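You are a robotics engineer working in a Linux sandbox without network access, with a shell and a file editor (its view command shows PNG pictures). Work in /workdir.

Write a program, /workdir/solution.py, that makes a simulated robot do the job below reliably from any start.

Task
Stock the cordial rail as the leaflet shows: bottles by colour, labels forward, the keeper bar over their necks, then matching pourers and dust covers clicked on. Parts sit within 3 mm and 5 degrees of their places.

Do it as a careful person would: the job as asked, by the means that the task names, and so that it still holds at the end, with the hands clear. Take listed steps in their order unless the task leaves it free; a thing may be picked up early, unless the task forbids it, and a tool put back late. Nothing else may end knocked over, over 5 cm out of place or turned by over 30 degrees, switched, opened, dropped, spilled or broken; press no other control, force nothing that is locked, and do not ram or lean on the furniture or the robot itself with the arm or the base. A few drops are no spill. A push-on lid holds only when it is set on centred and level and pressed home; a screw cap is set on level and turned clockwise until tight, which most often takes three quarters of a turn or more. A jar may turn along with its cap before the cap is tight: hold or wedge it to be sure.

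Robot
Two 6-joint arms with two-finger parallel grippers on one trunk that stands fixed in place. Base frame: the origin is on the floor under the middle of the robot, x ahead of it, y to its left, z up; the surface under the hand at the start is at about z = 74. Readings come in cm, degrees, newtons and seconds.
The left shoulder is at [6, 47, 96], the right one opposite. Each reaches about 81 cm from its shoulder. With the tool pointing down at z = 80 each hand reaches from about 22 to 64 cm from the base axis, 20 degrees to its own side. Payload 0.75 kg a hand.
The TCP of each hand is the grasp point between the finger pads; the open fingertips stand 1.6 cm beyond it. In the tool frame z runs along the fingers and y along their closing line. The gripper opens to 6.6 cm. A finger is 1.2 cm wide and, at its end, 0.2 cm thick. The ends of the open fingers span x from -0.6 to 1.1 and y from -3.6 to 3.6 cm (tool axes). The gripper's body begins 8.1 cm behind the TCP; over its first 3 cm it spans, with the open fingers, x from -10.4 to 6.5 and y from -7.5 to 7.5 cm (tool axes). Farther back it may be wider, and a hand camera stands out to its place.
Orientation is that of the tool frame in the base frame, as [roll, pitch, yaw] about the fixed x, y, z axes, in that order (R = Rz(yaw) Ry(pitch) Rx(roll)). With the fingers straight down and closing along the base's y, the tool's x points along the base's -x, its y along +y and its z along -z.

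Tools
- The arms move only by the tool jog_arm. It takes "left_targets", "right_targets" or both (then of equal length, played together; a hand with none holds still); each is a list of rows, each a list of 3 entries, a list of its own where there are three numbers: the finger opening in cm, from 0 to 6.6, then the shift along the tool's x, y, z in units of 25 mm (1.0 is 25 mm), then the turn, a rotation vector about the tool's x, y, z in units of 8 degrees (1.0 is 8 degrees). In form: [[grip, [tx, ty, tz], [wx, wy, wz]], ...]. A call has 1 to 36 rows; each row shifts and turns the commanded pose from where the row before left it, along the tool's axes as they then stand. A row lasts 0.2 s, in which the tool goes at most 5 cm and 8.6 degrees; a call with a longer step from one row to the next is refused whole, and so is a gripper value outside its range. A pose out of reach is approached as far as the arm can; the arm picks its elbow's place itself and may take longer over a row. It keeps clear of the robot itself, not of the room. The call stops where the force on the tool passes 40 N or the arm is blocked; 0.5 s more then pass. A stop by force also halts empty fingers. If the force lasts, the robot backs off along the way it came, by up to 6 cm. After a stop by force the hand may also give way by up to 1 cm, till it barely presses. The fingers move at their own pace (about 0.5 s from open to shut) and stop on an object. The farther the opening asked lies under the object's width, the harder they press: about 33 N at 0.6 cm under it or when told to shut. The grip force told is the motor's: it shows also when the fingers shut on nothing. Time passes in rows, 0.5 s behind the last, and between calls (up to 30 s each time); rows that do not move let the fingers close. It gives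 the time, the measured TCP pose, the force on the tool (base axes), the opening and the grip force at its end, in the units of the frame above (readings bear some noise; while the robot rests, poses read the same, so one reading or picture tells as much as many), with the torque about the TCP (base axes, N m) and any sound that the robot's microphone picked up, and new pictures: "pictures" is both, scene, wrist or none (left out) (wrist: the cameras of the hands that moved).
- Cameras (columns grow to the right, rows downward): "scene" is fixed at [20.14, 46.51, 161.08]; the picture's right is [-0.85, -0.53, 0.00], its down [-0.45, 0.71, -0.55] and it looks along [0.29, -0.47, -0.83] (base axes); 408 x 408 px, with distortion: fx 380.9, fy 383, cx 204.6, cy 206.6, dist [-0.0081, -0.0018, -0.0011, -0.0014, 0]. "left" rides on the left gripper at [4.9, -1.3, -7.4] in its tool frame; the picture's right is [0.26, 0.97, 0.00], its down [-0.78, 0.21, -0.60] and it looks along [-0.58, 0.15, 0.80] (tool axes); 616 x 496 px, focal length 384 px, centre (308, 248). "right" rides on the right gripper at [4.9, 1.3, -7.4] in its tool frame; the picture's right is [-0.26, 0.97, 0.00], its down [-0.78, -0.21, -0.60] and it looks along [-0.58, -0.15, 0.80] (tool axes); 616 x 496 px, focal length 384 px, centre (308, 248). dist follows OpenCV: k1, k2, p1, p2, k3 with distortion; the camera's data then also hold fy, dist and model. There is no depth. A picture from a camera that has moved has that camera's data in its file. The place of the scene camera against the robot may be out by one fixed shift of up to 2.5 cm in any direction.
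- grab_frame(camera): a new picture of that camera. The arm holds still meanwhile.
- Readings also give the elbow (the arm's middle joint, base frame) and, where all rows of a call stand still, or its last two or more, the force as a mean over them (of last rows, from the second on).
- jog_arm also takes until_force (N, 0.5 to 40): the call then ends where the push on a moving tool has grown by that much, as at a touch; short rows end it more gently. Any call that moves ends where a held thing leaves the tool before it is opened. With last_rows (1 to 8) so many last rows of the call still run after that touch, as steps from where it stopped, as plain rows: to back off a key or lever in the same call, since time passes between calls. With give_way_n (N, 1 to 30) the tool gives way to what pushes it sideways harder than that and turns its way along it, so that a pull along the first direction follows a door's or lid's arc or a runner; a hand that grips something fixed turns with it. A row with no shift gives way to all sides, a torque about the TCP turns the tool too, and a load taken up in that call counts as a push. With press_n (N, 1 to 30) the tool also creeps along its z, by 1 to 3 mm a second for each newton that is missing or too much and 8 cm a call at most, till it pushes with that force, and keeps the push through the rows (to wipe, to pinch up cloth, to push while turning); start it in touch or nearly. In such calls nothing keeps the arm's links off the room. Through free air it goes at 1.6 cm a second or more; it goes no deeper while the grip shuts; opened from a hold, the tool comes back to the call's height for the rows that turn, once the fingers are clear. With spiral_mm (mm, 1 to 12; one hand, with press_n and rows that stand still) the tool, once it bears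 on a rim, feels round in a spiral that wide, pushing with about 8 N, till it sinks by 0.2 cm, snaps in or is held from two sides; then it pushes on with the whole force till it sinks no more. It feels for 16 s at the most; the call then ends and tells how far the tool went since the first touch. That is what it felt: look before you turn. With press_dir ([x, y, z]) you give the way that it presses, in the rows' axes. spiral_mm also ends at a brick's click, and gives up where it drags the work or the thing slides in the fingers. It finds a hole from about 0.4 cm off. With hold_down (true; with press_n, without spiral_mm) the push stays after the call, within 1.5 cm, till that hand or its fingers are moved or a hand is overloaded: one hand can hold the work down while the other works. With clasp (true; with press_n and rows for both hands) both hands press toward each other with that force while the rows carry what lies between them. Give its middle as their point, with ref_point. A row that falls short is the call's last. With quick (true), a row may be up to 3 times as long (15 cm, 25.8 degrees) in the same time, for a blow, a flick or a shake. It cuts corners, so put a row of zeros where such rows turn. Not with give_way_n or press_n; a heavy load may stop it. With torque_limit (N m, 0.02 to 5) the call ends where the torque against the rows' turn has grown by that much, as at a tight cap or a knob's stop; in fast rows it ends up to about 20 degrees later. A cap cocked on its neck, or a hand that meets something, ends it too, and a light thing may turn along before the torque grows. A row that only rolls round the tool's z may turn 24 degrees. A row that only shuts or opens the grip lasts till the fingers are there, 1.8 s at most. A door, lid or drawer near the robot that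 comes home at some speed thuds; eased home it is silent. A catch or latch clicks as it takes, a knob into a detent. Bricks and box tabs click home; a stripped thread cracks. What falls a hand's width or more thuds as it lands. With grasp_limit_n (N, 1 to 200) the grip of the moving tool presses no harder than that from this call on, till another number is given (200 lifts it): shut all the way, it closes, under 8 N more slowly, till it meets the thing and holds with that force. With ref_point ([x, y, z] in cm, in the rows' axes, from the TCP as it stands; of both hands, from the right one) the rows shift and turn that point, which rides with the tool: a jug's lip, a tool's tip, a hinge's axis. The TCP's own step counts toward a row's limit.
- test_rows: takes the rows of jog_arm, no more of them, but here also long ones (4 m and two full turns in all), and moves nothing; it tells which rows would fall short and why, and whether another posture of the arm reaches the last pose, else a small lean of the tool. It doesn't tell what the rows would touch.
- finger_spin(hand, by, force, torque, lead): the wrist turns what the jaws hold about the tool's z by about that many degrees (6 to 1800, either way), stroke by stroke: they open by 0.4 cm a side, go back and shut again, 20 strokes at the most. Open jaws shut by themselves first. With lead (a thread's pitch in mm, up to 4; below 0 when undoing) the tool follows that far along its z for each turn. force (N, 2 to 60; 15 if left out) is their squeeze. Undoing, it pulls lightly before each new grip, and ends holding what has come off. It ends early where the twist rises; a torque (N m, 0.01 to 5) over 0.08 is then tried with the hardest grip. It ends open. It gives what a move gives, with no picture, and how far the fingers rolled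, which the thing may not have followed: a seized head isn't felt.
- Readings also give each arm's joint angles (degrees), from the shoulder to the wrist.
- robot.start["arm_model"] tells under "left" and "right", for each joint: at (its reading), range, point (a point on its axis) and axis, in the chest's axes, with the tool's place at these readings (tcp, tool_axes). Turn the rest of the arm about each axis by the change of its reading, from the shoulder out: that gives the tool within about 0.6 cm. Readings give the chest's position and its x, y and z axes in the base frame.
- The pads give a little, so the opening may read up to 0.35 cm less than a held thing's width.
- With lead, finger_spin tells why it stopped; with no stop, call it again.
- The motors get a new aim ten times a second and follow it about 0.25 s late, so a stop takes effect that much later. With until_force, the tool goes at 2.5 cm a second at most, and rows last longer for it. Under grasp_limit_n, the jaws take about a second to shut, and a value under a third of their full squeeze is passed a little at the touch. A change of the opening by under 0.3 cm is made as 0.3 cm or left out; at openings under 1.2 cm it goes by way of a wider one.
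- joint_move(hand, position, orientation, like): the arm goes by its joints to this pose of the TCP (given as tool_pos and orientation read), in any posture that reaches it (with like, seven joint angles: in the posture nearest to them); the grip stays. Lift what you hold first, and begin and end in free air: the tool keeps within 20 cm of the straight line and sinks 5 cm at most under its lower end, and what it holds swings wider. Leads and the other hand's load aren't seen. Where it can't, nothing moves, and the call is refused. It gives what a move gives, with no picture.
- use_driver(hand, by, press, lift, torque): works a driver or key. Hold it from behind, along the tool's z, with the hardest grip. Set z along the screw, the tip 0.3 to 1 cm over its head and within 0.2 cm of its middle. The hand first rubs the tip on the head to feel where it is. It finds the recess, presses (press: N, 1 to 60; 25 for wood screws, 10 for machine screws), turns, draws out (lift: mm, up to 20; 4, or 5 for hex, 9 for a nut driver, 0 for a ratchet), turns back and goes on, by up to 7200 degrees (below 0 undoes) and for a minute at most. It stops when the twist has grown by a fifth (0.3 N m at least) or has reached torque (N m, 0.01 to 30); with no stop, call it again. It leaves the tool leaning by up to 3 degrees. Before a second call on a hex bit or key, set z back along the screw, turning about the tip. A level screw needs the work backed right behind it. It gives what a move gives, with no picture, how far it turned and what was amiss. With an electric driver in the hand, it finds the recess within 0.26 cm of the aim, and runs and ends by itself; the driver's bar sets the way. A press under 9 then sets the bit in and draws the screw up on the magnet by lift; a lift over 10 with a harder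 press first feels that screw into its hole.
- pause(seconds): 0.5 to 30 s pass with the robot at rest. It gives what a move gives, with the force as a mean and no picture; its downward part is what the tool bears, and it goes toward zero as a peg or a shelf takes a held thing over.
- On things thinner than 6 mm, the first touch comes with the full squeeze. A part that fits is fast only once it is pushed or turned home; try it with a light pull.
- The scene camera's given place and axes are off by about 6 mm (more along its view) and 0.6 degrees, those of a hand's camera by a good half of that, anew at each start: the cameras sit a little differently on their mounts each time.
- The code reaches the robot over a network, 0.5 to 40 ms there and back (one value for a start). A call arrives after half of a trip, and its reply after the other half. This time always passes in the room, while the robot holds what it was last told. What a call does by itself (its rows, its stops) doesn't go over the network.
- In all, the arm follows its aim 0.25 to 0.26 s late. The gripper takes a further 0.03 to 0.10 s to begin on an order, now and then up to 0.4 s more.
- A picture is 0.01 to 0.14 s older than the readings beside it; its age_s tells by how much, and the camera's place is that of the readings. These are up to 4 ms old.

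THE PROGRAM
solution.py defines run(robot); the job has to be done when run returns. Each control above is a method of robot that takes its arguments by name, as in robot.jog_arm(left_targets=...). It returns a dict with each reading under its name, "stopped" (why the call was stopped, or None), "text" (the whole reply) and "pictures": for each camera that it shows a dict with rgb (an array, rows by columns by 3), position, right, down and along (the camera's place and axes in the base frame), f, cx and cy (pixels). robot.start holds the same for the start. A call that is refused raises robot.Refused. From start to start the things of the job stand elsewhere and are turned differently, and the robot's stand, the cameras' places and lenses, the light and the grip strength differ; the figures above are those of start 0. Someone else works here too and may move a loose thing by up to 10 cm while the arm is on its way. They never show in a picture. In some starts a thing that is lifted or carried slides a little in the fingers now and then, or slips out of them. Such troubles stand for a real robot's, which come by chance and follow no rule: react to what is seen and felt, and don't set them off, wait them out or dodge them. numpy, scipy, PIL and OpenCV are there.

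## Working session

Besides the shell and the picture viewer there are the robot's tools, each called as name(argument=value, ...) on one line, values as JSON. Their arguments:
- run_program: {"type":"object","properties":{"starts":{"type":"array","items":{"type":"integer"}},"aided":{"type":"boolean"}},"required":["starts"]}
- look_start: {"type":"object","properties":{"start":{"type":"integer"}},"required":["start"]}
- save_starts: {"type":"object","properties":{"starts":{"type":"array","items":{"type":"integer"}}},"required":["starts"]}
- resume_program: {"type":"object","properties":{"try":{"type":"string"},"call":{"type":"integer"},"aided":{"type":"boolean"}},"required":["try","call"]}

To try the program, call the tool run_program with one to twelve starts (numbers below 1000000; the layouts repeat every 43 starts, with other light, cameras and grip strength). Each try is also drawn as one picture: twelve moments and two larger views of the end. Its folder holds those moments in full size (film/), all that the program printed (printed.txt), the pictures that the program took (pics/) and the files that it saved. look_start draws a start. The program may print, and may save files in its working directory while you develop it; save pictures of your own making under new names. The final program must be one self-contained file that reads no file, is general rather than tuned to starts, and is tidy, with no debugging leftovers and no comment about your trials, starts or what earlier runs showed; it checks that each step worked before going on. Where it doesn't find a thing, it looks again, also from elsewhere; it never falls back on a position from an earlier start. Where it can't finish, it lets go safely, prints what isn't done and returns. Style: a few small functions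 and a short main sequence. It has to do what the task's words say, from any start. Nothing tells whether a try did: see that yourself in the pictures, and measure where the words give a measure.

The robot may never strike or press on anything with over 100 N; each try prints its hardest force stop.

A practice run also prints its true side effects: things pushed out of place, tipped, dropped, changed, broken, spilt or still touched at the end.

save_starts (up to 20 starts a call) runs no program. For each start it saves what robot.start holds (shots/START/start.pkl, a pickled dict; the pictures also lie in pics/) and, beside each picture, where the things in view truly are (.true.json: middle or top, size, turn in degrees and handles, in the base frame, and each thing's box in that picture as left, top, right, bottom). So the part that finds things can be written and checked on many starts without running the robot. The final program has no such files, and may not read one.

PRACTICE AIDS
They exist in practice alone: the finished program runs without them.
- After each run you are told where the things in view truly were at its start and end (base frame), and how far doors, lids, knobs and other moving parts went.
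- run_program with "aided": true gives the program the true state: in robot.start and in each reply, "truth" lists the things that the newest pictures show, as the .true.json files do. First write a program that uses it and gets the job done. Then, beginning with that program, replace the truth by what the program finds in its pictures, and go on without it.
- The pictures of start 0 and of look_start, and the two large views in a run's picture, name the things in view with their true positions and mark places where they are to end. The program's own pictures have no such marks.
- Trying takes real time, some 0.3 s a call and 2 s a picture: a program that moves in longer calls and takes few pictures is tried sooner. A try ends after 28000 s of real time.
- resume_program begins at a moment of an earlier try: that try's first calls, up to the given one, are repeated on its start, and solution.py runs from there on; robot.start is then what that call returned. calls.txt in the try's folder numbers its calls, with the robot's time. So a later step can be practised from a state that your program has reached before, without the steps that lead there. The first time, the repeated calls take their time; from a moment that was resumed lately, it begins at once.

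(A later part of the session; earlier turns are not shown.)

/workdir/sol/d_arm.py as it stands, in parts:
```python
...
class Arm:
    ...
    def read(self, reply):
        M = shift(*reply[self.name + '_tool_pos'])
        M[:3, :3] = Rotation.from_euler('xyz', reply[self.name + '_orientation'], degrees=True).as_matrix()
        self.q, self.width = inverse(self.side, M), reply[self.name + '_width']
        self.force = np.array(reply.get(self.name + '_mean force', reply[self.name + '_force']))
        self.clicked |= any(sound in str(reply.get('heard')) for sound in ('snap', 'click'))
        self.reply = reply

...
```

```bash
cd /workdir && python3 - <<'E'
from PIL import Image
import json
fs=['090','093','099','134','136','140']
im=Image.new('RGB',(616*3,496*2))
for i,f in enumerate(fs):
    im.paste(Image.open(f'runs/044_start109/pics/{f}_left.png'),(616*(i%3),496*(i//3)))
    print(f, open(f'runs/044_start109/pics/{f}_left.json').read().replace('\n','').replace(' ','')[:400])
im.save('/tmp/a.png')
E
cat sol/c_things.py
```

```text
090 {"position":[38.9,27.04,97.13],"right":[0.5944,0.4105,0.6915],"down":[0.543,-0.8391,0.0314],"along":[0.5931,0.3568,-0.7217],"f":384.0,"cx":308.0,"cy":248.0,"age_s":0.031}
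093 {"position":[43.08,36.6,100.83],"right":[-0.1469,0.9891,0.0104],"down":[0.7966,0.1121,0.5941],"along":[0.5865,0.0956,-0.8043],"f":384.0,"cx":308.0,"cy":248.0,"age_s":0.041}
099 {"position":[43.05,36.55,98.67],"right":[-0.1474,0.9891,0.0054],"down":[0.7967,0.1156,0.5932],"along":[0.5861,0.0917,-0.8051],"f":384.0,"cx":308.0,"cy":248.0,"age_s":0.045}
134 {"position":[34.31,19.54,94.74],"right":[0.9925,0.1092,-0.0554],"down":[0.1013,-0.4785,0.8722],"along":[0.0688,-0.8713,-0.4859],"f":384.0,"cx":308.0,"cy":248.0,"age_s":0.015}
136 {"position":[48.09,11.46,95.05],"right":[0.2667,-0.9413,0.207],"down":[-0.506,0.0461,0.8613],"along":[-0.8203,-0.3345,-0.464],"f":384.0,"cx":308.0,"cy":248.0,"age_s":0.04}
140 {"position":[26.95,17.1,105.91],"right":[-0.9151,-0.3952,0.0795],"down":[-0.402,0.8796,-0.2543],"along":[0.0306,-0.2647,-0.9639],"f":384.0,"cx":308.0,"cy":248.0,"age_s":0.043}

# ------------------------------------------------------------------- things

SOCKETS = dict(green=-9.3, red=-3.1, yellow=3.1, blue=9.3)
HUES = dict(green=[-.5, .7, -.2], red=[.7, -.7, 0], yellow=[0, .6, -.6], blue=[-.6, 0, .6])
CREAM = dict(green=[.4, 0, .6], red=[0, .5, .5], yellow=[0, 0, 1], blue=[.5, .5, 0])
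POSTS = 13.7


def grasp_table(pose, width, cost, fitting):
    """Grasps: the tool's pose in a thing's frame, the width between the pads, a cost, and one more for fitting it so.

    Planning fills in the openings before and after the grasp, and the thing's pose in its seat, in its base's frame.
    """
    return np.rec.fromarrays([pose, width, cost, fitting, 0 * cost, 0 * cost, 0 * pose], dtype=[
        ('pose', float, (4, 4)), ('width', float), ('cost', float), ('fitting', float),
        ('opening', float), ('release', float), ('seat', float, (4, 4))])


class Thing:
    """Something made of convex pieces. Its pose, None till it is found, follows its carrier: a hand or its base.

    It belongs at the pose seat in the frame of base. It goes down by HOVER and then into it by DEPTH, and is in once
    less than HOME is left. There it may be turned and shifted by about PLAY, and sits right if it is within TOLERANCE.
    On the table it is steady at the tilts in STEADY. SLANT is how far from above a camera may look at it in its seat.
    """
    level, spread, reach = True, [.2, .2, 3, .5, .5, .05], 22
    SLANT, SWING, HOVER, STEADY, TALL, CLICKS = 68, 0, 1.5, [0], False, False

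    def __init__(self, name, pieces, base=None, seat=None):
        self.name, self.local, self.carrier = name, None, None
        self.tried, self.detours, self.missing = [], 0, False
        self.last = self.usual = np.array([46, 38 if self.TALL else -22, TABLE])
        self.base, self.seat = base, seat
        self.shape, self.points = [hull(piece) for piece in pieces], np.vstack(pieces)
        self.size = np.ptp(self.points, axis=0).max()
        self.outline = self.points[np.linspace(0, len(self.points) - 1, 20).astype(int)]

    @property
    def pose(self):
        return self.carrier.pose @ self.local if self.carrier else self.local

    def put(self, pose, carrier=None):
        self.last = self.last if self.pose is None else self.pose[:3, 3]
        self.local, self.carrier = inv(carrier.pose) @ pose if carrier else pose, carrier

    @property
    def miss(self):
        """How far it is turned and shifted from its seat."""
        return untwist(inv(self.base.pose @ self.seat) @ self.pose)

    def rides_on(self, thing):
        return self.carrier is thing or isinstance(self.carrier, Thing) and self.carrier.rides_on(thing)

    def solids(self, frame=np.eye(4)):
        pose = self.pose
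        return [] if pose is None else [solid.at(frame @ pose) for solid in self.shape]

    def is_seen(self, fit):
        return fit.count * fit.share > 13 and fit.share > .48 if self.base else fit.count > 50 and fit.share > .72

    def lookalikes(self, pose):
        """Poses that are easily taken for each other."""
        return [pose]


def slab_edges(eye, x, y, low, high, weights):
    """The silhouette of a block with half sizes x and y, seen from above."""
    rows = []
    for s in (-1, 1):
        a, b = (low if s * eye[1] > y else high), (low if s * eye[0] > x else high)
        rows += [line([-x, s * y, a], [x, s * y, a], [0, s, 0], weights, int(4 * x)),
                 line([s * x, -y, b], [s * x, y, b], [s, 0, 0], weights, int(4 * y))]
    return rows


class Rail(Thing):
    """Its front, with the coloured tags, is on its -y side."""
    TALL, REGION = True, grid(range(32, 70, 4), range(-14, 32, 4), [77])

    def __init__(self):
        posts = [rings([(.65, z) for z in np.arange(3, 13, 1.4)] + [(.4, 14.25)], x, n=6) for x in (-POSTS, POSTS)]
        super().__init__('rail', [grid([-14.9, 14.9], [-3.6, 3.6], [0, 3])] + posts)
        self.outline = grid(np.linspace(-15, 15, 9), [-3.4, 3.4], [3])

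    def edges(self, eye):
        rows = []
        for x in SOCKETS.values():
            for z, other in ((3, .9), (.9, 3)):
                rim = circle([x, 0, z], 2.5, 1, -DARK, 40)
                behind = rim[:, :3] + (eye - rim[:, :3]) * (other - z) / (eye[2] - z)
                rows.append(rim[norm(behind[:, :2] - [x, 0], axis=1) < 2.25])
        E = np.vstack(slab_edges(eye, 14.8, 3.4, 3, 3, DARK))
        return np.vstack(rows + [E[((eye - E[:, :3]) * E[:, 6:9]).sum(1) < -1]])

    def fittings(self, eye):
        """The outlines of its posts and, if they face the eye, of its tags."""
        rows = [moved(shift(x), turned([(.6, 3), (.6, 12.8)], eye - [x, 0, 0], ANY, 1, .6)) for x in (-POSTS, POSTS)]
        for colour, x in SOCKETS.items() if -eye[1] - 3.4 > .25 * norm(eye) else []:
            y, hue = -3.42, HUES[colour]
            rows += [line([x + 2.75 * s, y, 1.3], [x + 2.75 * s, y, 2.6], [s, 0, 0], hue, 5) for s in (-1, 1)]
            rows += [line([x - 2.5, y, z], [x + 2.5, y, z], [0, 0, z - 2], hue, 6) for z in (1.12, 2.78)]
        return np.vstack(rows)

    def guesses(self, views, board):
        def template(x, y):
            block = (abs(x) < 14.8) & (abs(y) < 3.4)
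            sockets = np.hypot(abs(abs(x) - 6.2) - 3.1, y) < 2.5
            return 2. * (block & ~sockets) - (~block & (abs(x) < 17) & (abs(y) < 6))
        greys = [view.ground(view.image.max(2), 3) for view in views]
        dark = np.nansum([np.clip((.6 - grey / np.nanpercentile(grey, 70)) * 5, -1, 1) for grey in greys], 0)
        M = best_place(dark, template, range(0, 180, 3))
        return [M if self.pose is None or M[:3, 0] @ self.pose[:3, 0] > 0 else M @ turn(2, 180)]

    def front_votes(self, view):
        """Positive where the view shows the tags on the front or none on the back, negative the other way round."""
        votes = 0
        for sense, M in ((1, self.pose), (-1, self.pose @ turn(2, 180))):
            eye = (inv(M) @ view.camera)[:3, 3]
            for colour, x in SOCKETS.items():
                tag = apply(M, grid(x + np.linspace(-2, 2, 9), [-3.45], [1.2, 1.7, 2.2]))
                if -eye[1] - 3.4 > .25 * norm(eye) and view.sees(tag).all():
                    votes += sense * (2 if view.has(colour, tag).mean() > .2 else -1)
        return votes


class Board(Thing):
    """The board for the pourers (in a strip), the covers (on pegs) and the bar (on its +y side)."""
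    HOLDERS, BAR, REGION = (-9, -3, 3, 9), shift(0, 6.5, 2), grid(range(28, 70, 4), range(-32, 0, 4), [75])

    def __init__(self):
        pegs = [rings([(.3, .8), (.3, 1.4), (.3, 2)], x, -6.2, n=6) for x in self.HOLDERS]
        rests = [grid([x - .5, x + .5], [4.1, 8.9], [.8, 2.3]) for x in (-6.2, 6.2)]
        plate, strip = grid([-15, 15], [-9, 9], [0, .8]), grid([-12, 12], [-1.6, 1.6], [.8, 2.8])
        super().__init__('board', [plate, strip] + pegs + rests)
        self.outline = grid(np.linspace(-18, 18, 7), [-10, -3, 3, 9], [1])

    def edges(self, eye):
        """The plate's outline; till it is known which way round it lies, with that of the bar."""
        E = np.vstack(slab_edges(eye, 15, 9, 0, .8, WARM))
        bar = Bar.edges(eye - self.BAR[:3, 3]) + np.r_[self.BAR[:3, 3], np.zeros(6), -WARM]
        return np.vstack([E[E[:, 1] < 4], bar[:len(bar) * (self.pose is None)]])

    def guesses(self, views, board):
        def template(x, y):
            plate = (abs(x) < 15) & (abs(y) < 9)
            return 2. * (plate & (y < 4.6)) - (~plate & (abs(x) < 18) & (abs(y) < 12))
        wood = np.nansum([2 * view.ground(view.shades['wood'], .8) - 1 for view in views], 0)
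        middles = (0, 180) if self.pose is None else [untwist(self.pose)[2]]
        poses = [best_place(wood, template, middle + np.arange(-90, 90, 4)) for middle in middles]
        return [M @ shift(y=y) for M in poses for y in (-1.4, -.7, 0, .7, 1.4)]

    def height_at(self, x, y):
        """The height of what a loose part lies on at these places."""
        if self.pose is None:
            return TABLE + 0 * x
        P = apply(inv(self.pose), np.c_[x, y, 0 * x])
        return TABLE + .8 * ((abs(P[:, 0]) < 15) & (abs(P[:, 1]) < 9))


class Bar(Thing):
    DEPTH, HOME, WEIGHT, SLANT, SWING = 2.1, -.15, 1., 45, 4
    PLAY, TOLERANCE = [1.5, 1.5, 1, .3, .3, .4], [4, .9, 2, .35, .35, .25]
    HOLES = [(x, 1.25) for x in SOCKETS.values()] + [(-POSTS, .48), (POSTS, .48)]

    def __init__(self, rail):
        strip = grid(np.linspace(-14.7, 14.7, 21), [-1.9, 0, 1.9], [0, .5])
        super().__init__('keeper bar', [strip], rail, shift(z=12.8))

    @staticmethod
    def edges(eye):
        z = .5 * (eye[2] > 0)
        E = np.vstack([circle([x, 0, z], r, -1, ANY, int(28 * r)) for x, r in Bar.HOLES])
        return np.vstack([E[((eye - E[:, :3]) * E[:, 6:9]).sum(1) < 0]] + slab_edges(eye, 14.7, 1.9, .5 - z, z, ANY))

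    def guesses(self, views, board):
        """Its places on the board and on the rail, and those where the views have edges just on its outline."""
        def template(x, y):
            inside = np.min([14.7 - abs(x), 1.9 - abs(y)] + [np.hypot(x - at, y) - r for at, r in self.HOLES], 0)
            rim, beside = abs(inside) < .3, abs(abs(inside) - .75) < .25
            return rim / rim.sum() - beside / beside.sum()
        poses = [board.pose @ board.BAR, *shift(z=np.arange(3)) @ self.base.pose @ self.seat]
        for z in (0, 1, 2, 3):
            evidence = np.nansum([view.ground(view.edginess(), z + .4) for view in views], 0)
            place = shift(z=z) @ best_place(evidence, template, range(0, 180, 2))
            fit = Fit(views, self.edges, place, [.5, 3, 3, .5, .5, .5])
            poses += [fit.pose] * bool(fit.count > 120 and fit.share > .55)
        return poses

    def twins(self, n):
        return turn(2, 180 * rng.integers(2, size=n))

    def grasps(self, n):
        """Across its edges from above, or by its faces from the side."""
        x, lean, depth = rng.uniform(-8, 8, n), rng.uniform(-70, 70, n), rng.uniform(0, 1.6, n).clip(.6)
        flat = rng.random(n) < .4
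        edges = shift(x, 0, .25) @ turn(1, 180 - lean) @ self.twins(n) @ shift(-.3, 0, -depth)
        x = np.where(flat, 6.2 * rng.integers(-1, 2, n), x)
        faces = self.twins(n) @ shift(x, -.7, .25) @ turn(2, lean * .8) @ turn(0, -90) @ self.twins(n) @ shift(-.3)
        cost = (x / 6) ** 2 + (lean / 50) ** 2 + np.where(flat, 1.5, 5 * (depth - .6))
        return grasp_table(np.where(flat[:, None, None], faces, edges), np.where(flat, .5, 3.8), cost, cost)


class Turned(Thing):
    """A coloured thing that is round about its z axis, which starts at its foot.

    RESTS lists the ways it may rest: its tilt and the height of its coloured middle.
    HOLDER is the y and z of its foot in the board's holders.
    """
    spread, reach = [8, 8, .1, .5, .5, .5], 7

    def __init__(self, name, colour, profiles, painted, base, seat):
        super().__init__(f'{colour} {name}', [rings(profile) for profile in profiles], base, seat)
        self.colour, self.painted = colour, np.array(painted, float)

    def twins(self, n):
        """Random turns that leave it looking the same."""
        return turn(2, rng.uniform(0, 360, n))

    @staticmethod
    def across(height, lean, depth):
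        """Tool poses all round it that close across its axis; at lean 0 the fingers come from its top."""
        n = len(height)
        return (shift(z=height) @ turn(2, rng.uniform(0, 360, n)) @ turn(1, 180 - lean) @
                turn(2, 180 * rng.integers(2, size=n)) @ shift(-.3, 0, -depth))

    def paint(self):
        """The shades that show on it, each with points inside of it."""
        return [(self.colour, self.painted)]

    def has_colour(self, fit, views, blockers):
        """Whether it shows its colour; the better its outline fits, the less of that is asked."""
        points = apply(fit.pose, self.painted)
        shown = np.concatenate([view.has(self.colour, points[view.sees(points, blockers)]) for view in views])
        return shown.sum() > max(np.interp(fit.share, [.65, .85], [.45, .25]) * len(shown), 3)

    def guesses(self, views, board):
        """Of many ways to rest where the pictures have its colour, some that fill that colour best."""
        poses = np.concatenate([self.resting(view, board, 12000 // len(views)) for view in views])
        score = np.zeros(len(poses))
        for shade, points in self.paint():
            points = apply(poses, points)
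            for view in views:
                seen = view.sees(points.reshape(-1, 3)).reshape(points.shape[:2])
                score += (seen * (view.has(shade, points) - .6 * (shade == self.colour))).sum(1)
        ends, chosen = apply(poses, self.points[[0, -1]] * UP), []
        while len(chosen) < 10 and len(poses) and score.max() > 0:
            top = score.argmax()
            chosen.append(poses[top])
            score[norm(ends - ends[top], axis=2).max(1) < 1.3] = 0
        if self.HOLDER and board.pose is not None:
            chosen += [board.pose @ shift(x, *self.HOLDER) for x in board.HOLDERS]
        return chosen

    def resting(self, view, board, n):
        """Random poses, standing or lying, whose coloured middle shows near that colour in a view."""
        pixels = np.argwhere(view.shades[self.colour])[:, ::-1]
        n = min(n, 10 * len(pixels))
        pixels = pixels[rng.integers(max(len(pixels), 1), size=n)]
        rays = np.c_[(pixels - CENTRE) / FOCAL, np.ones(n)] @ view.camera[:3, :3].T
        tilt, height = np.array(self.RESTS)[rng.integers(len(self.RESTS), size=n)].T
        eye, z = view.camera[:3, 3], TABLE + height
        for _ in range(2):
            x, y, _ = (eye + rays * ((z - eye[2]) / rays[:, 2])[:, None]).T
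            z = board.height_at(x, y) + height
        poses = shift(x, y, z) @ turn(2, rng.uniform(0, 360, n)) @ turn(1, tilt) @ shift(z=-self.painted[:, 2].mean())
        return poses[(rays[:, 2] < 0) & (x > 20) & (x < 75) & (y > -44) & (norm(poses[:, :3, 3] - eye, axis=1) < 60)]


class Bottle(Turned):
    """Its label is on its -y side; LABEL_ENDS are the directions from its axis to the label's two upright edges."""
    HOVER, DEPTH, HOME, WEIGHT, TALL = 3, 2.1, .4, 3., True
    PLAY, TOLERANCE = [1, 1, .1, .3, .3, .3], [3, 3, 2.4, .6, .6, .5]
    spread, reach, RESTS, HOLDER = [.3, .3, .1, .5, .5, .1], 16, [(0, 9.7)], None
    LABEL_ENDS = np.array([[-.866, -.5, 0], [.866, -.5, 0]])

    def __init__(self, colour, rail):
        body, neck = [(2.4, 0), (2.4, 3), (2.4, 6), (2.4, 9.4), (2, 10.6), (1, 11.8)], [(1, 11.8), (1, 14)]
        liquid = rings([(0.1, 9.4), (1.2, 9.4), (1.9, 9.4), (1.9, 7.5)])
        super().__init__('bottle', colour, [body, neck], liquid, rail, shift(SOCKETS[colour], 0, .9))

    def is_seen(self, fit):
        return fit.count > 30 and fit.share > (.3 if self.carrier else .44)

    @staticmethod
    def faces(points, eye):
        """Which points on its side face an eye."""
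        return ((eye - points) * points)[:, :2].sum(1) > .5 * norm(points[:, :2], axis=1) * norm(eye - points, axis=1)

    def edges(self, eye):
        """The outline of cordial and label; the cordial's top from the side, the lip from above or from near."""
        E, slope = turned([(2.33, .58), (2.33, 9.6)], eye, HUES[self.colour], pitch=.3), (eye[2] - 9.6) / norm(eye[:2])
        E[(E[:, 1] < -1.1) & (abs(E[:, 2] - 6) < 2.7)] *= np.r_[2.45 / 2.33, 2.45 / 2.33, np.ones(7), ANY]
        label = np.vstack([circle([0, 0, z], 2.45, 1, CREAM[self.colour], 36) for z in (3.37, 7.)])
        label[:, 6:9] = np.outer(label[:, 2] - 5, UP)
        lip = [turned([(1, 13.77), (.9, 14)], eye, DARK), circle([0, 0, 14], .75, -1, DARK, 30)]
        E, label = E[(E[:, 2] < 9.59) | (slope < .6)], label[self.faces(label[:, :3], eye) & (label[:, 1] < -1.3)]
        return np.vstack([E, label] + lip * bool(slope > .8 or norm(eye - 14 * UP) < 15))

    def labelled(self, eye):
        """Its outline with the label's upright edges."""
        E = np.vstack([line(2.45 * end + 3.5 * UP, 2.45 * end + 6.9 * UP, [0, 1, 0] - end[1] * end,
                            CREAM[self.colour], 20) for end in self.LABEL_ENDS])
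        return np.vstack([self.edges(eye), E[self.faces(E[:, :3], eye)]])

    def face_label(self, views, blockers):
        """Turns its pose so that the label lies about where the views have it."""
        ring, angles, cream = rings([(2.45, z) for z in (3.7, 5.2, 6.7)], n=90), np.arange(0, 360, 4), 0
        points = apply(self.pose, ring)
        for view in views:
            seen = view.sees(points, blockers) & self.faces(ring, (inv(self.pose) @ view.camera)[:3, 3])
            cream += seen * (2. * view.has('cream', points) - 1)
        label = apply(turn(2, -angles), ring)[..., 1] < 2.45 * self.LABEL_ENDS[0, 1]
        self.put(self.pose @ turn(2, angles[(label @ cream + 5 * (angles == 0)).argmax()]), self.carrier)

    def fit_label(self, views, blockers):
        """Turns its pose by the label's edges, most by views that face one; tells whether they show these well."""
        self.face_label(views, blockers)
        fits = [Fit([view], self.labelled, self.pose, [.3, .3, 8, .3, .3, .2], 7, blockers) for view in views]
        angles, weights = np.array([(untwist(inv(self.pose) @ fit.pose)[2], fit.doubt[2] ** -2) for fit in fits]).T
        eyes = np.array([(inv(self.pose) @ view.camera)[:3, 3] * [1, 1, 0] for view in views])
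        weights *= np.interp((eyes @ self.LABEL_ENDS.T).max(1) / norm(eyes, axis=1), [.72, .95], [.1, 1])
        if weights.max() > 1:
            self.put(self.pose @ turn(2, np.average(angles, weights=weights ** 2)), self.carrier)
        return weights[weights > 2].sum() > 5

    def twins(self, n):
        return shift(np.zeros(n))

    def grasps(self, n):
        lean = rng.uniform(0, 70, n)
        depth, cost = np.interp(lean, [0, 60], [.55, .3]), (lean / 45) ** 2
        return grasp_table(self.across(np.full(n, 13.05), lean, depth), np.full(n, 2.), cost, cost)


class Pourer(Turned):
    level, DEPTH, HOME, WEIGHT, CLICKS, STEADY = False, 1.7, .7, .1, True, [90]
    PLUG = [(.52, 0), (.68, .3), (.68, 1.7)]
    COLLAR, SPOUT = [(1.36, 1.7), (1.36, 2.78), (1.25, 2.9)], [(.34, 2.9), (.23, 6.3)]
    RESTS, HOLDER = [(64, 1.47), (80, 1.45), (92, 1.37), (92, 1.37), (108, 1.45), (120, 1.6)], (0, 1.1)

    def __init__(self, bottle):
        painted = rings([(1.1, 1.95), (1.1, 2.65)], n=7)
        super().__init__('pourer', bottle.colour, [self.PLUG, self.COLLAR, self.SPOUT], painted, bottle, shift(z=12.3))

    def grasps(self, n):
        """By the collar; to lift it, also by the plug or the spout."""
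        piece, lean, depth = rng.choice(3, n, p=[.25, .5, .25]), rng.uniform(0, 150, n), rng.uniform(.3, 1.15, n)
        height = np.choose(piece, [rng.uniform(.4, .9, n), rng.uniform(2.2, 2.55, n), rng.uniform(4, 5.6, n)])
        width = np.choose(piece, [1.36, 2.72, .68 - .065 * (height - 2.9)])
        cost = np.choose(piece, [.5, 0, .7]) + (depth - .3) ** 2
        fitting = np.where(piece == 1, (lean / 70) ** 2, np.inf)
        return grasp_table(self.across(height, lean, depth), width, cost, fitting)

    def paint(self):
        return [(self.colour, self.painted), ('dark', rings([(.3, .3), (.4, .8)], n=3))]

    def edges(self, eye):
        plug, spout = turned(self.PLUG, eye, DARK, 16), turned(self.SPOUT, eye, ANY, 8, .3)
        collar = turned(self.COLLAR, eye, HUES[self.colour])
        ends = np.vstack([plug[plug[:, 2] < 1.69], spout[spout[:, 2] > 2.91]])
        return np.vstack([E[~solid.hides(E[:, :3], eye)] for E, solid in zip((collar, ends), self.shape)])


class Cover(Turned):
    level, DEPTH, HOME, WEIGHT, CLICKS, STEADY = False, 3.4, 1.2, 0., True, [0, 93]
    PROFILE = [(.78, 0), (.62, 3.5), (.44, 4.15)]
    RESTS, HOLDER = [(0, 2.3), (93, .68), (93, .68), (93, .68), (93, .68), (80, 1.1), (105, 1.1)], (-6.2, .8)

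    def __init__(self, pourer):
        painted = rings([(.45, z) for z in (.4, 1.4, 2.4, 3.4)] + [(.15, 3.9)], n=4)
        super().__init__('dust cover', pourer.colour, [self.PROFILE], painted, pourer, shift(z=2.9))

    def edges(self, eye):
        return turned(self.PROFILE, eye, HUES[self.colour], 20)

    def lookalikes(self, pose):
        return [pose, pose @ shift(z=4.15) @ turn(1, 180)]

    def grasps(self, n):
        """Across it; to lift it, also from end to end."""
        height, lean, depth = rng.uniform(.6, 3.4, n), rng.uniform(0, 150, n), rng.uniform(.3, 1.2, n)
        lowest, ends = np.maximum(height - .6 - (1.66 - depth) * abs(np.cos(np.radians(lean))), 0), rng.random(n) < .1
        lengthwise = shift(z=2.075) @ self.twins(n) @ turn(0, rng.choice([-90, 90], n)) @ shift(-.3, 0, -depth)
        cost = np.where(ends, 4, .2 * (height - 2) ** 2) + (depth - .3) ** 2
        return grasp_table(np.where(ends[:, None, None], lengthwise, self.across(height, lean, depth)),
                           np.where(ends, 4.15, 1.56 - .09 * lowest), cost, np.where(ends, np.inf, (lean / 70) ** 2))
```

View /tmp/a.png

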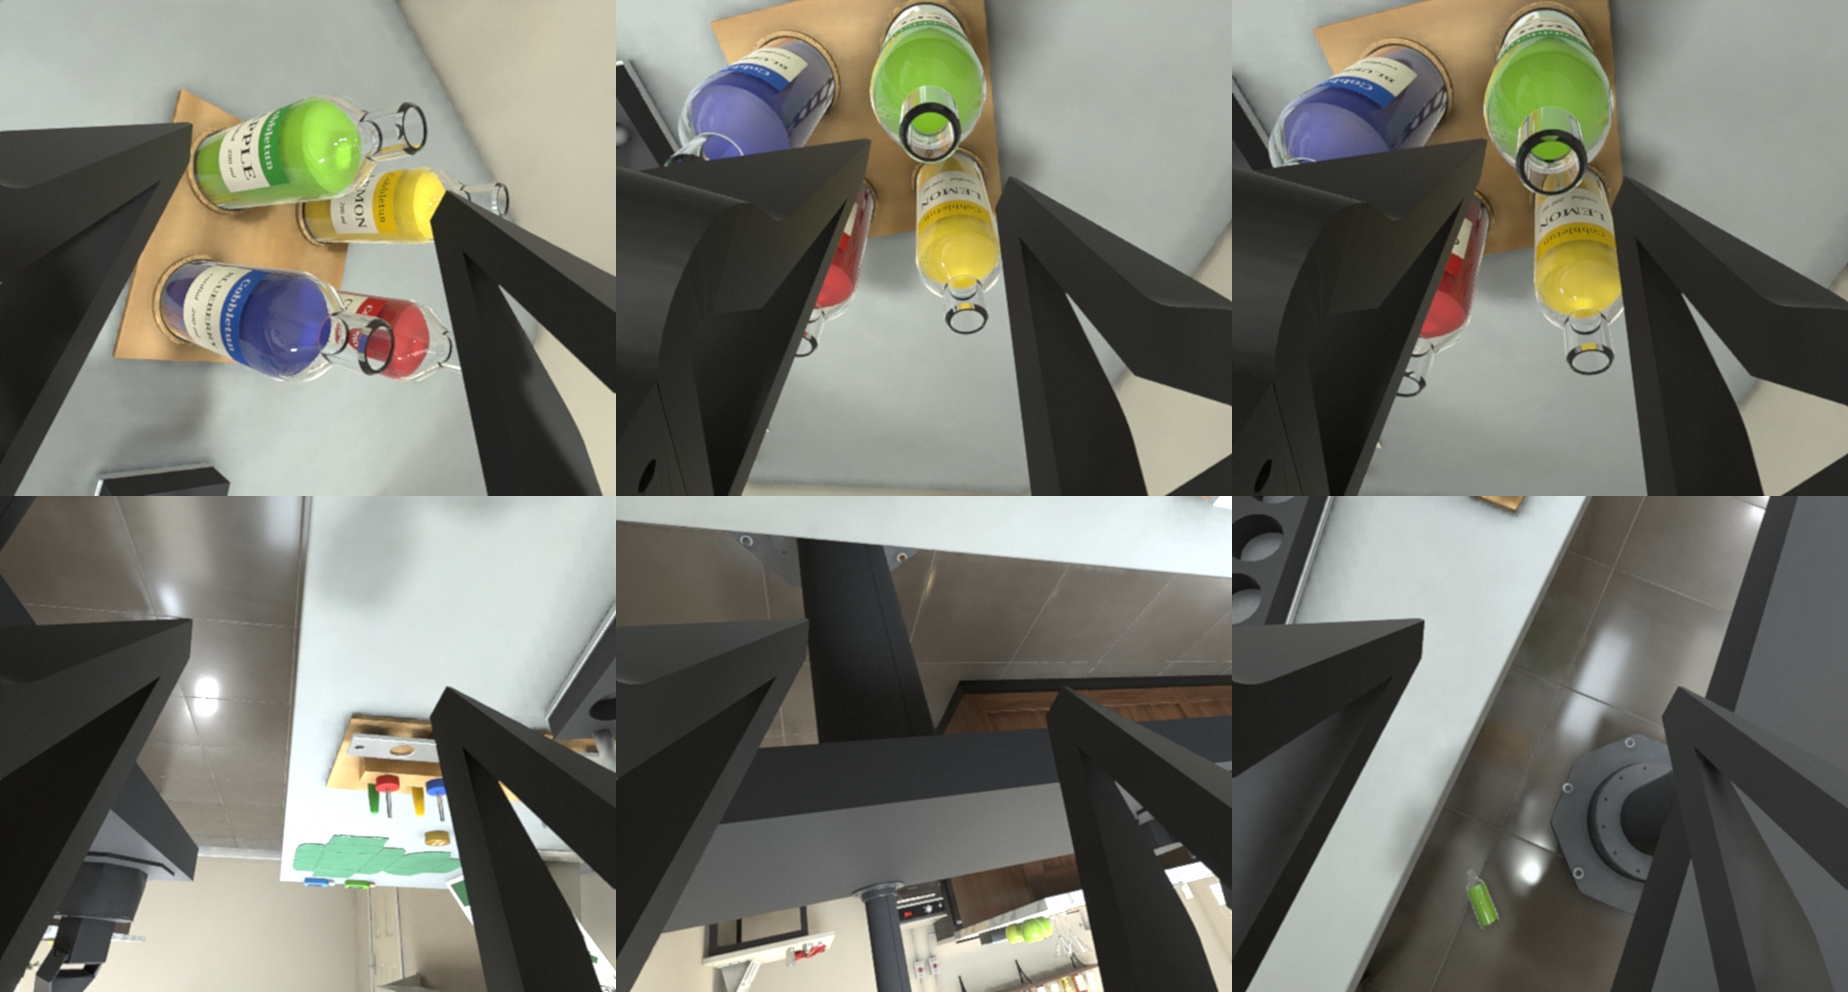

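```bash
cd /workdir && ls shots | tr '\n' ' '; ls shots/0 shots/0/pics; cat sol/b_see.py; sed -n 1,60p dev/st.py; cat dev/trace.py dev/t_full.py dev/t_res.py
```

```text
0 1 10 11 12 13 14 15 16 17 18 19 2 20 21 22 23 24 25 26 27 28 29 3 30 31 32 33 34 35 36 37 38 39 4 40 41 42 43 44 45 5 6 7 8 9 shots/0:
pics
start.pkl

shots/0/pics:
000_left.json
000_left.png
000_left.true.json
000_right.json
000_right.png
000_right.true.json
000_scene.json
000_scene.png
000_scene.true.json

# ------------------------------------------------------------- edge fitting
# An outline is an array with a row for each point: place, tangent, outward direction, and the
# weights on red, green and blue that are greater inside the edge than outside (all 0: any step).

FOCAL, CENTRE, SIZE = 384., np.array([308., 248.]), np.array([616, 496])
DARK, ANY, WARM = np.full(3, -1 / 3), np.zeros(3), np.array([.6, 0, -.6])
SHADES = dict(red=(-20, 14, .36), yellow=(41, 66, .58), green=(75, 150, .33), blue=(200, 260, .28), wood=(18, 66, .25))
CELL = .5
GROUND = grid(np.arange(22, 78, CELL), np.arange(-50, 50, CELL), [TABLE]).reshape(112, 200, 3)


def outline(places, tangents, outward, weights):
    return np.hstack(np.broadcast_arrays(places, tangents, outward, weights))


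def line(a, b, outward, weights, n):
    a, b = np.array(a, float), np.array(b, float)
    return outline(a + np.outer((np.arange(n) + .5) / n, b - a), (b - a) / norm(b - a), outward, weights)


def circle(centre, radius, sense, weights, n):
    a = (np.arange(n) + .5) * 2 * np.pi / n
    out = np.c_[np.cos(a), np.sin(a), 0 * a]
    return outline(centre + radius * out, np.cross(UP, out), sense * out, weights)


def turned(profile, eye, weights, n=40, pitch=.15):
    """The silhouette of a convex turned body; its profile runs from the bottom rim to the top rim."""
    P = np.array([(0, profile[0][1]), *profile, (0, profile[-1][1])], float)
    normals = np.diff(P, axis=0)[:, ::-1] * [1, -1]
    normals /= norm(normals, axis=1)[:, None]
    across, bearing, rows = np.hypot(*eye[:2]), np.arctan2(eye[1], eye[0]), []
    for (r, z), below, above in zip(P[1:-1], normals, normals[1:]):
        rim = circle([0, 0, z], r, 1, weights, n)
        faces = [np.c_[f[0] * rim[:, 6:8], np.full(n, f[1])] for f in (below, above)]
        shown = [(f * (eye - rim[:, :3])).sum(1) > 0 for f in faces]
        rim[:, 6:9] = faces[0] + faces[1]
        rows.append(rim[shown[0] != shown[1]])
    for (r0, z0), (r1, z1), f in zip(P[1:-2], P[2:-1], normals[1:]):
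        c = (r0 - f[1] / f[0] * (eye[2] - z0)) / (across + 1e-9)
        for a in bearing + np.array([-1, 1]) * np.arccos(c) if abs(c) < 1 else []:
            out = np.array([np.cos(a), np.sin(a), 0])
            rows.append(line(r0 * out + z0 * UP, r1 * out + z1 * UP, out, weights, int(abs(z1 - z0) / pitch) + 1))
    return np.vstack(rows)


def moved(M, E):
    return np.c_[apply(M, E[:, :3]), E[:, 3:6] @ M[:3, :3].T, E[:, 6:9] @ M[:3, :3].T, E[:, 9:]]


def project(M, points):
    P = apply(M, points)
    return P[..., :2] / np.maximum(P[..., 2:], 1e-3) * FOCAL + CENTRE


def sample(image, u):
    """The image at the points u, with NaN outside of it."""
    return np.stack([map_coordinates(image[..., c], [u[..., 1], u[..., 0]], order=1, cval=np.nan)
                     for c in range(image.shape[2])], -1)


def find_steps(image, u, normals, weights, reach):
    """How far along each normal the best fitting step in the image lies, and whether there is one."""
    s = np.arange(-reach - 1, reach + 1.01, .5)
    values = sample(image, u[:, None] + normals[:, None] * s[:, None])
    steps, s, i = values[:, :-2] - values[:, 2:], s[1:-1], np.arange(len(u))
    g = np.where(weights.any(1)[:, None], (steps * weights[:, None]).sum(2), norm(steps, axis=2) / 1.7)
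    g = np.nan_to_num(g, nan=-1)
    k = np.clip(np.argmax(np.minimum(g, 20 + g / 4) * (1 - .5 * abs(s) / (reach + 1)), 1), 2, len(s) - 3)
    around = np.arange(-2, 3)
    w = np.clip(g[i[:, None], k[:, None] + around] - .3 * g[i, k][:, None], 0, None)
    d = s[k] + .5 * (w @ around) / (w.sum(1) + 1e-9)
    return d, (g[i, k] > 4) & (abs(d) < reach)


def shades(image):
    """For each shade where the picture has it, once its colour cast is taken out."""
    top, low = image.max(2), image.min(2)
    greys = np.vstack([image[(top > 90) & (top < 250) & (low > .75 * top)], np.ones(3)])
    grey = np.median(greys, 0).astype(np.float32)
    hue, purity, value = cv2.split(cv2.cvtColor(image * (grey.mean() / grey), cv2.COLOR_RGB2HSV))
    masks = {name: ((hue - a) % 360 < b - a) & (purity > least) & (value > 35)
             for name, (a, b, least) in SHADES.items()}
    masks['yellow'] |= (abs(hue - 64) < 8) & (purity > .34) & (value > 200)    # over-exposed
    masks['dark'] = (value < .45 * grey.mean()) & (purity < .4)
    masks['cream'] = (purity < np.where(abs(hue - 230) < 50, .1, .22)) & ~masks['dark']
    return {name: cv2.morphologyEx(mask.astype(np.uint8), cv2.MORPH_CLOSE, np.ones((7, 7)))
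            for name, mask in masks.items()}


class View:
    """A picture of a hand's camera, with the arm's state and the solids that block the sight in it."""

    def __init__(self, arm, rgb, blockers=()):
        self.arm, self.q, self.fix = arm, arm.q, np.eye(4)
        self.image = cv2.GaussianBlur(rgb.astype(np.float32), (0, 0), .6)
        self.shades = shades(self.image)
        self.fingers, self.blockers = hand_solids(arm.width - .1)[:2], list(blockers)

    @property
    def tool(self):
        return self.fix @ self.arm.pose_at(self.q)

    @property
    def camera(self):
        return self.tool @ self.arm.mount

    def sees(self, points, blockers=()):
        tool = self.tool
        fingers = [solid.at(tool) for solid in self.fingers]
        return visible(tool @ self.arm.mount, points, fingers + self.blockers + list(blockers))

    def has(self, shade, points):
        u = np.clip(project(inv(self.camera), points).round(), 0, SIZE - 1).astype(int)
        return self.shades[shade][u[..., 1], u[..., 0]]

    def edginess(self):
        """An image that is 1 near clear edges and 0 on plain faces."""
        slopes = [cv2.Sobel(self.image, -1, *order) for order in ((1, 0), (0, 1))]
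        return cv2.GaussianBlur(np.clip(np.hypot(*slopes).max(2) / 30 - .4, 0, 1), (0, 0), 2)

    def ground(self, image, z):
        """An image of this view laid onto a level plane, on the cells of GROUND; NaN where it is not seen."""
        points = GROUND.reshape(-1, 3) + z * UP
        values = sample(image[..., None].astype(np.float32), project(inv(self.camera), points))[:, 0]
        return np.where(self.sees(points), values, np.nan).reshape(GROUND.shape[:2])


def visible(camera, points, solids):
    """Which points a camera has in its picture, with none of the solids before them."""
    seen = (abs(project(inv(camera), points) - CENTRE) < SIZE / 2 - 4).all(1)
    seen[seen] = unhidden(camera[:3, 3], points[seen], solids)
    return seen


def unhidden(eye, points, solids):
    seen = np.ones(len(points), bool)
    if len(points):
        middle = points.mean(0)
        ray, radius = middle - eye, norm(points - middle, axis=1).max()
        for solid in solids:
            t = np.clip((solid.centre - eye) @ ray / (ray @ ray), 0, 1)
            if norm(eye + t * ray - solid.centre) < solid.radius + radius:
                seen[seen] = ~solid.hides(points[seen], eye)
    return seen


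class Fit:
    """Moves a pose till the outline that edges(eye) gives lies on the steps in the views.

    spread tells how far the pose may be off, as a turn and a shift along the axes of frame (else its own).
    """

    def __init__(self, views, edges, pose, spread, reach=16, blockers=(), frame=None):
        self.pose, self.bias = pose, 0.
        F = np.eye(4) if frame is None else inv(pose) @ frame
        A = jacobian(lambda v: np.r_[untwist(inv(F) @ twist(v) @ F), v[6]], np.zeros(7))[1]
        prior = A.T @ np.diag(np.r_[spread, .3] ** -2.) @ A
        for r in [r for r in (40, 30, 22, 16, 11, 7, 5, 3, 2, 2) if r <= reach]:
            found = [self.match(view, edges, r, blockers) for view in views]
            for _ in range(3):
                J, miss, ok = (np.concatenate(a) for a in zip(*[self.linearise(*f) for f in found]))
                w = ok / (1 + (4 * miss / r) ** 2) ** 2 / (r / 3) ** 2
                H = J.T @ (J * w[:, None])
                strayed = np.r_[untwist(inv(pose) @ self.pose), self.bias]
                step = np.linalg.solve(H + prior, J.T @ (w * miss) + prior @ strayed)
                self.pose, self.bias = self.pose @ twist(-step), self.bias - step[6]
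        self.count = int((ok & (abs(miss) < 1.2)).sum())
        self.share = self.count / max(len(ok), 1)
        self.doubt = np.sqrt(np.diag(inv(H + prior)))
        self.information = H[:6, :6] - np.outer(H[6, :6], H[6, :6]) / (H[6, 6] + prior[6, 6])

    def match(self, view, edges, reach, blockers):
        to_camera = inv(view.camera)
        M = to_camera @ self.pose
        E = edges(inv(M)[:3, 3])
        E = E[view.sees(apply(self.pose, E[:, :3]), blockers)]
        u = project(M, E[:, :3])
        along, out = (project(M, E[:, :3] + .01 * E[:, k:k + 3]) - u for k in (3, 6))
        n = along[:, ::-1] * [1, -1]
        n *= (np.sign((n * out).sum(1)) / (norm(n, axis=1) + 1e-12))[:, None]
        d, ok = find_steps(view.image, u, n, E[:, 9:], reach)
        return to_camera, E[:, :3], u + n * d[:, None], n, ok

    def linearise(self, to_camera, X, targets, n, ok):
        M = to_camera @ self.pose
        P = apply(M, X)
        g = (np.c_[n, -(n * P[:, :2]).sum(1) / P[:, 2]] * FOCAL / P[:, 2:]) @ M[:3, :3]
        miss = ((project(M, X) - targets) * n).sum(1) + self.bias
        return np.c_[np.radians(np.cross(X, g)), g, np.ones(len(X))], miss, ok


def best(fits):
    """The best of the fits that are not None, if any."""
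    return max(filter(None, fits), key=lambda fit: fit.count * fit.share, default=None)


def best_place(evidence, template, yaws):
    """The level pose at which template(x, y) agrees best with the evidence on the cells of GROUND."""
    r = np.arange(-20, 20.01, CELL)
    x, y = np.meshgrid(r, r, indexing='ij')
    places = []
    for yaw in yaws:
        c, s = np.cos(np.radians(yaw)), np.sin(np.radians(yaw))
        kernel = template(c * x + s * y, c * y - s * x).astype(np.float32)
        score = cv2.filter2D(np.nan_to_num(evidence).astype(np.float32), -1, kernel, borderType=cv2.BORDER_CONSTANT)
        places.append((score.max(), *GROUND.reshape(-1, 3)[score.argmax()], yaw))
    _, x, y, z, yaw = max(places)
    return shift(x, y, z) @ turn(2, yaw)
exec(open('/workdir/dev/ov.py').read().split("if __name__")[0])
import time
def state(run,call):
    """bench as it was at the snapshot at or before this call, arms read at that call"""
    p=glob.glob(f'/workdir/runs/{run}')[0];d=pickle.load(open(p+'/log.pkl','rb'));b=Bench(Rob)
    n=max(k for k in(int(os.path.basename(f)[5:-4]) for f in glob.glob(p+'/snap_*.pkl')) if k<=call)
    s=pickle.load(open(f'{p}/snap_{n}.pkl','rb'));N={t.name:t for t in b.things+list(b.arms)};N[None]=None
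    rep=next(c[2] for c in d['calls'][call-1::-1] if 'left_tool_pos' in c[2])
    for k,(l,c) in s['things'].items(): N[k].local,N[k].carrier=l,N[c]
    for a,(e,o,pl,aim,l),m in zip(b.arms,s['arms'],s['more']): a.set_errors(e);a.read(rep);a.opening,a.load=o,N[l];a.rest(pl);a.hold=m[0]
    for k,m in s['seats'].items(): N[k].seat=m
    b.N=N;b.truth=s['truth'];return b
_best=_Bench.best_fit
def best_fit(s,thing,views,guesses,spread,reach,frame=None,loose=False):
    p=thing.pose;f=_best(s,thing,views,guesses,spread,reach,frame,loose)
    if TAG[0]!='explore' and (not loose or f and (p is None or norm((f.pose-p)[:3,3])>.5)):
        if f is None:
            g=Fit(views,thing.edges,guesses[0],spread,reach,s.solids(thing),frame);note('  fit',thing.name,'NONE',g.count,round(g.share,2),'pic',len(PICS)-1)
        else: note('  fit',thing.name,f.count,round(f.share,2),*(('turn',untwist(f.pose@inv(p))[:3],'move',(f.pose-p)[:3,3]) if p is not None else ('NEW',f.pose[:3,3])),'pic',len(PICS)-1)
    return f
_Bench.best_fit=best_fit
def seatinfo(s):
    t=s.load
    return '' if not t or t.base.pose is None or norm(t.miss[3:])>6 else f'seat {untwist(t.pose@inv(t.base.pose@t.seat))[:3]} {(t.pose-t.base.pose@t.seat)[:3,3]}'
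def traced(name):
    f=getattr(Arm,name)
    def g(s,*a,**k):
        n=len(CALLS);p=s.pose;r=f(s,*a,**k)
        note('    ',s.name,name,len(CALLS)-n,'moved',(s.pose-p)[:3,3],'F',s.force.round(),'w',s.width,'miss',untwist(s.pose@inv(s.goal))[:3],(s.pose-s.goal)[:3,3],seatinfo(s));return r
    setattr(Arm,name,g)
for n in('line_up','slide','sink','press','grip','wiggle'): traced(n)
_fit_rail=_Bench.fit_rail
def fit_rail(s,views,pose,spread,reach):
    f=_fit_rail(s,views,pose,spread,reach);note('  anchor',*((f.count,round(f.share,2),untwist(inv(pose)@f.pose)) if f else ('NONE',)),'cam',views[0].camera[:3,3]);return f
_Bench.fit_rail=fit_rail
def desc(pose,G):
    M=pose@G;return f'tilt {np.degrees(np.arccos(-M[2,2])):.0f} cam {"over" if M[2,0]>0 else "under"} at {G[:3,3]}'
_route=Planner.route
def route(s):
    c=time.process_time();r=_route(s);t=s.thing
    note('ROUTE',t.name,round(r.cost,1),r.arm.name,'w',round(r.grasp.width,2),round(r.grasp.opening,2),round(r.grasp.release,2),desc(t.pose,r.grasp.pose),'->',desc(t.base.pose@r.take.seat,r.take.pose)+' PASSED' if r.take is not None else desc(t.base.pose@r.grasp.seat,r.grasp.pose) if not r.detour else 'DETOUR','cpu',round(time.process_time()-c,1));return r
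Planner.route=route
import functools
def staged(f,snapped=False):
    @functools.wraps(f)
    def g(*a,**k):
        b=STATE['b'];old=TAG[0];TAG[0]=f.__name__
        t=next((x for x in a if isinstance(x,Thing)),None) or next((x.load for x in b.arms if x.load),None)
        try: r=f(*a,**k)
        except Failed as e:
            note('FAIL',f.__name__,e);raise
        finally: TAG[0]=old
        note('DONE',f.__name__,show(t) if t else '',*(['miss',t.miss] if f.__name__=='check_seat' else []),'t',round(time.time()-STATE['t0']))
        if f.__name__=='explore':
            for t in b.things: note('  ',show(t))
        if snapped: snap(f.__name__)
        return r
    return g
for n in('pick','hand_over','put_down','carry','aim','insert','fasten','release','check_seat','recover'): globals()[n]=staged(globals()[n],n in('pick','hand_over','aim','check_seat','recover','fasten'))
_Bench.explore=Bench.explore=staged(_Bench.explore,True)
_Bench.locate=staged(_Bench.locate)
_run=run
_cal=_Bench.calibrate
def calibrate(s,survey,arm,mark,n):
    k=len(survey.sightings)
    try: return _cal(s,survey,arm,mark,n)
    finally:
        if survey.sightings: note('CAL',arm.name,mark.name,survey.solve()[k:].round(),show(mark))
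_Bench.calibrate=calibrate
_label=_Bench.read_label
def read_label(s,t,views):
    n=len(PICS);_label(s,t,views);x=tr(t);r=tr(s.rail)
    note('LABEL',t.name,'extra',len(PICS)-n,'err',x and r and round(wrap(untwist(t.pose)[2]-x[1]-wrap(2*(untwist(s.rail.pose)[2]-r[1]))/2),1))
_Bench.read_label=read_label
def main(robot):
    _run(robot)
    for t in STATE['b'].things: note('END',show(t))
def main(robot):
    b=Bench(robot);restore(b,'/workdir/runs/040_start35/snap_520.pkl')
    note('LEFT',[t.name for t in stock(b,[b.bar])]);attempt(b,free_hands)
```

View /workdir/runs/044_start101/film.png

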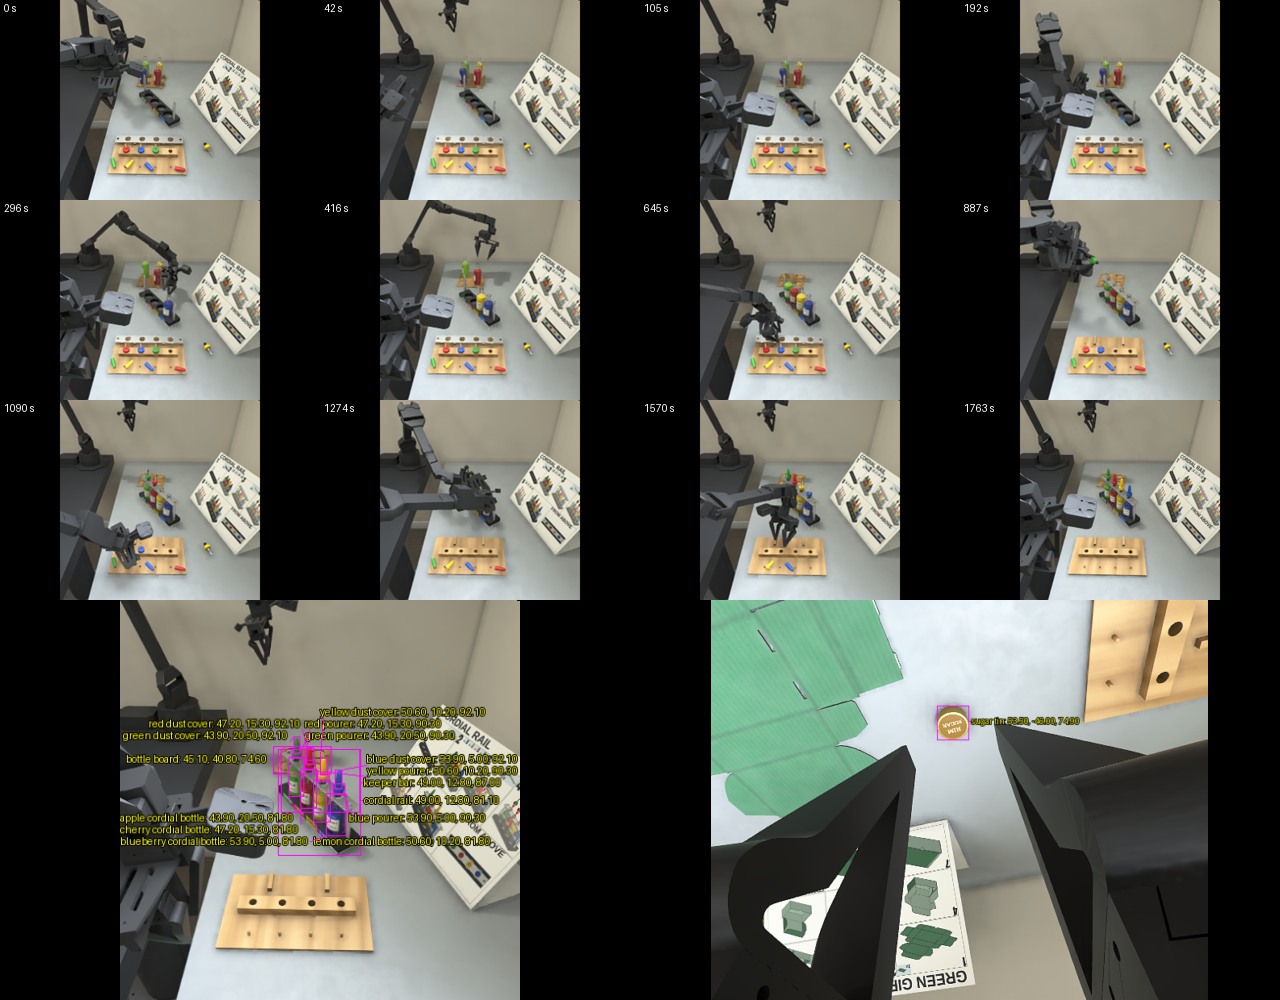

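```bash
cd /workdir && cp -r sol sol_bak7 && awk '{print $1,$2}' runs/044_start101/calls.txt | awk 'BEGIN{n=split("300 340 645 700 760 820 880 1000 1100 1200 1300 1400 1500 1600 1700",T," ");i=1} $2>=T[i]&&i<=n{print;i++}' | tr '\n' ';'; printf 'def run(robot):\n    pass\n' > solution.py
```

```text
152 302.4;180 340.9;385 645.8;428 700.7;466 760.3;511 822.8;549 880.6;635 1000.2;690 1100.1;759 1200.8;832 1303.1;899 1400.0;965 1502.0;1035 1600.3;1102 1700.8;
```

resume_program(try="044_start101", call=180)

```text
start 101: the program ran to its end; ended at 341 s after 0 calls; force stops 0; side effects: cr lemon is still touched; picture: runs/045_start101/film.png
truly, at the start (base frame, cm): cordial rail middle [49.0, 12.8, 81.1], turned -57.0 degrees; keeper bar middle [44.9, -10.5, 76.2], turned -2.0 degrees; apple cordial bottle middle [41.2, 45.5, 81.8], turned -97.0 degrees; cherry cordial bottle middle [49.1, 36.1, 81.8], turned -97.0 degrees; lemon cordial bottle middle [50.1, 44.4, 81.8], turned -97.0 degrees; blueberry cordial bottle middle [40.1, 37.2, 81.8], turned -97.0 degrees; green pourer middle [47.7, -17.1, 78.3], turned -92.0 degrees; green dust cover middle [31.2, -21.9, 75.5], turned -69.0 degrees; red pourer middle [35.7, -16.8, 78.3], turned -92.0 degrees; red dust cover middle [57.1, -24.7, 75.5], turned -11.0 degrees; yellow pourer middle [70.1, -15.2, 75.3], turned 17.0 degrees; yellow dust cover middle [37.5, -22.2, 75.5], turned 55.0 degrees; blue pourer middle [41.7, -16.9, 78.3], turned -92.0 degrees; blue dust cover middle [45.2, -23.6, 75.5], turned -46.0 degrees; pourer board middle [44.7, -17.0, 75.4], turned -92.0 degrees; bottle board middle [45.1, 40.8, 74.6], turned -97.0 degrees
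truly, at the end (base frame, cm): cordial rail middle [49.0, 12.8, 81.1], turned -57.0 degrees; keeper bar middle [44.9, -10.5, 76.2], turned -2.0 degrees; apple cordial bottle middle [41.2, 45.5, 81.8], turned -97.0 degrees; cherry cordial bottle middle [49.1, 36.1, 81.8], turned -97.0 degrees; lemon cordial bottle middle [50.2, 44.3, 85.3], turned -97.0 degrees; blueberry cordial bottle middle [53.9, 4.9, 81.8], turned -55.0 degrees; green pourer middle [47.7, -17.1, 78.3], turned -92.0 degrees; green dust cover middle [31.2, -21.9, 75.5], turned -69.0 degrees; red pourer middle [35.7, -16.8, 78.3], turned -92.0 degrees; red dust cover middle [57.1, -24.7, 75.5], turned -11.0 degrees; yellow pourer middle [70.1, -15.2, 75.3], turned 17.0 degrees; yellow dust cover middle [37.5, -22.2, 75.5], turned 55.0 degrees; blue pourer middle [41.7, -16.9, 78.3], turned -92.0 degrees; blue dust cover middle [45.2, -23.6, 75.5], turned -46.0 degrees; bottle board middle [45.1, 40.8, 74.6], turned -97.0 degrees; sugar tin middle [53.5, -46.0, 74.9], turned -90.0 degrees
```

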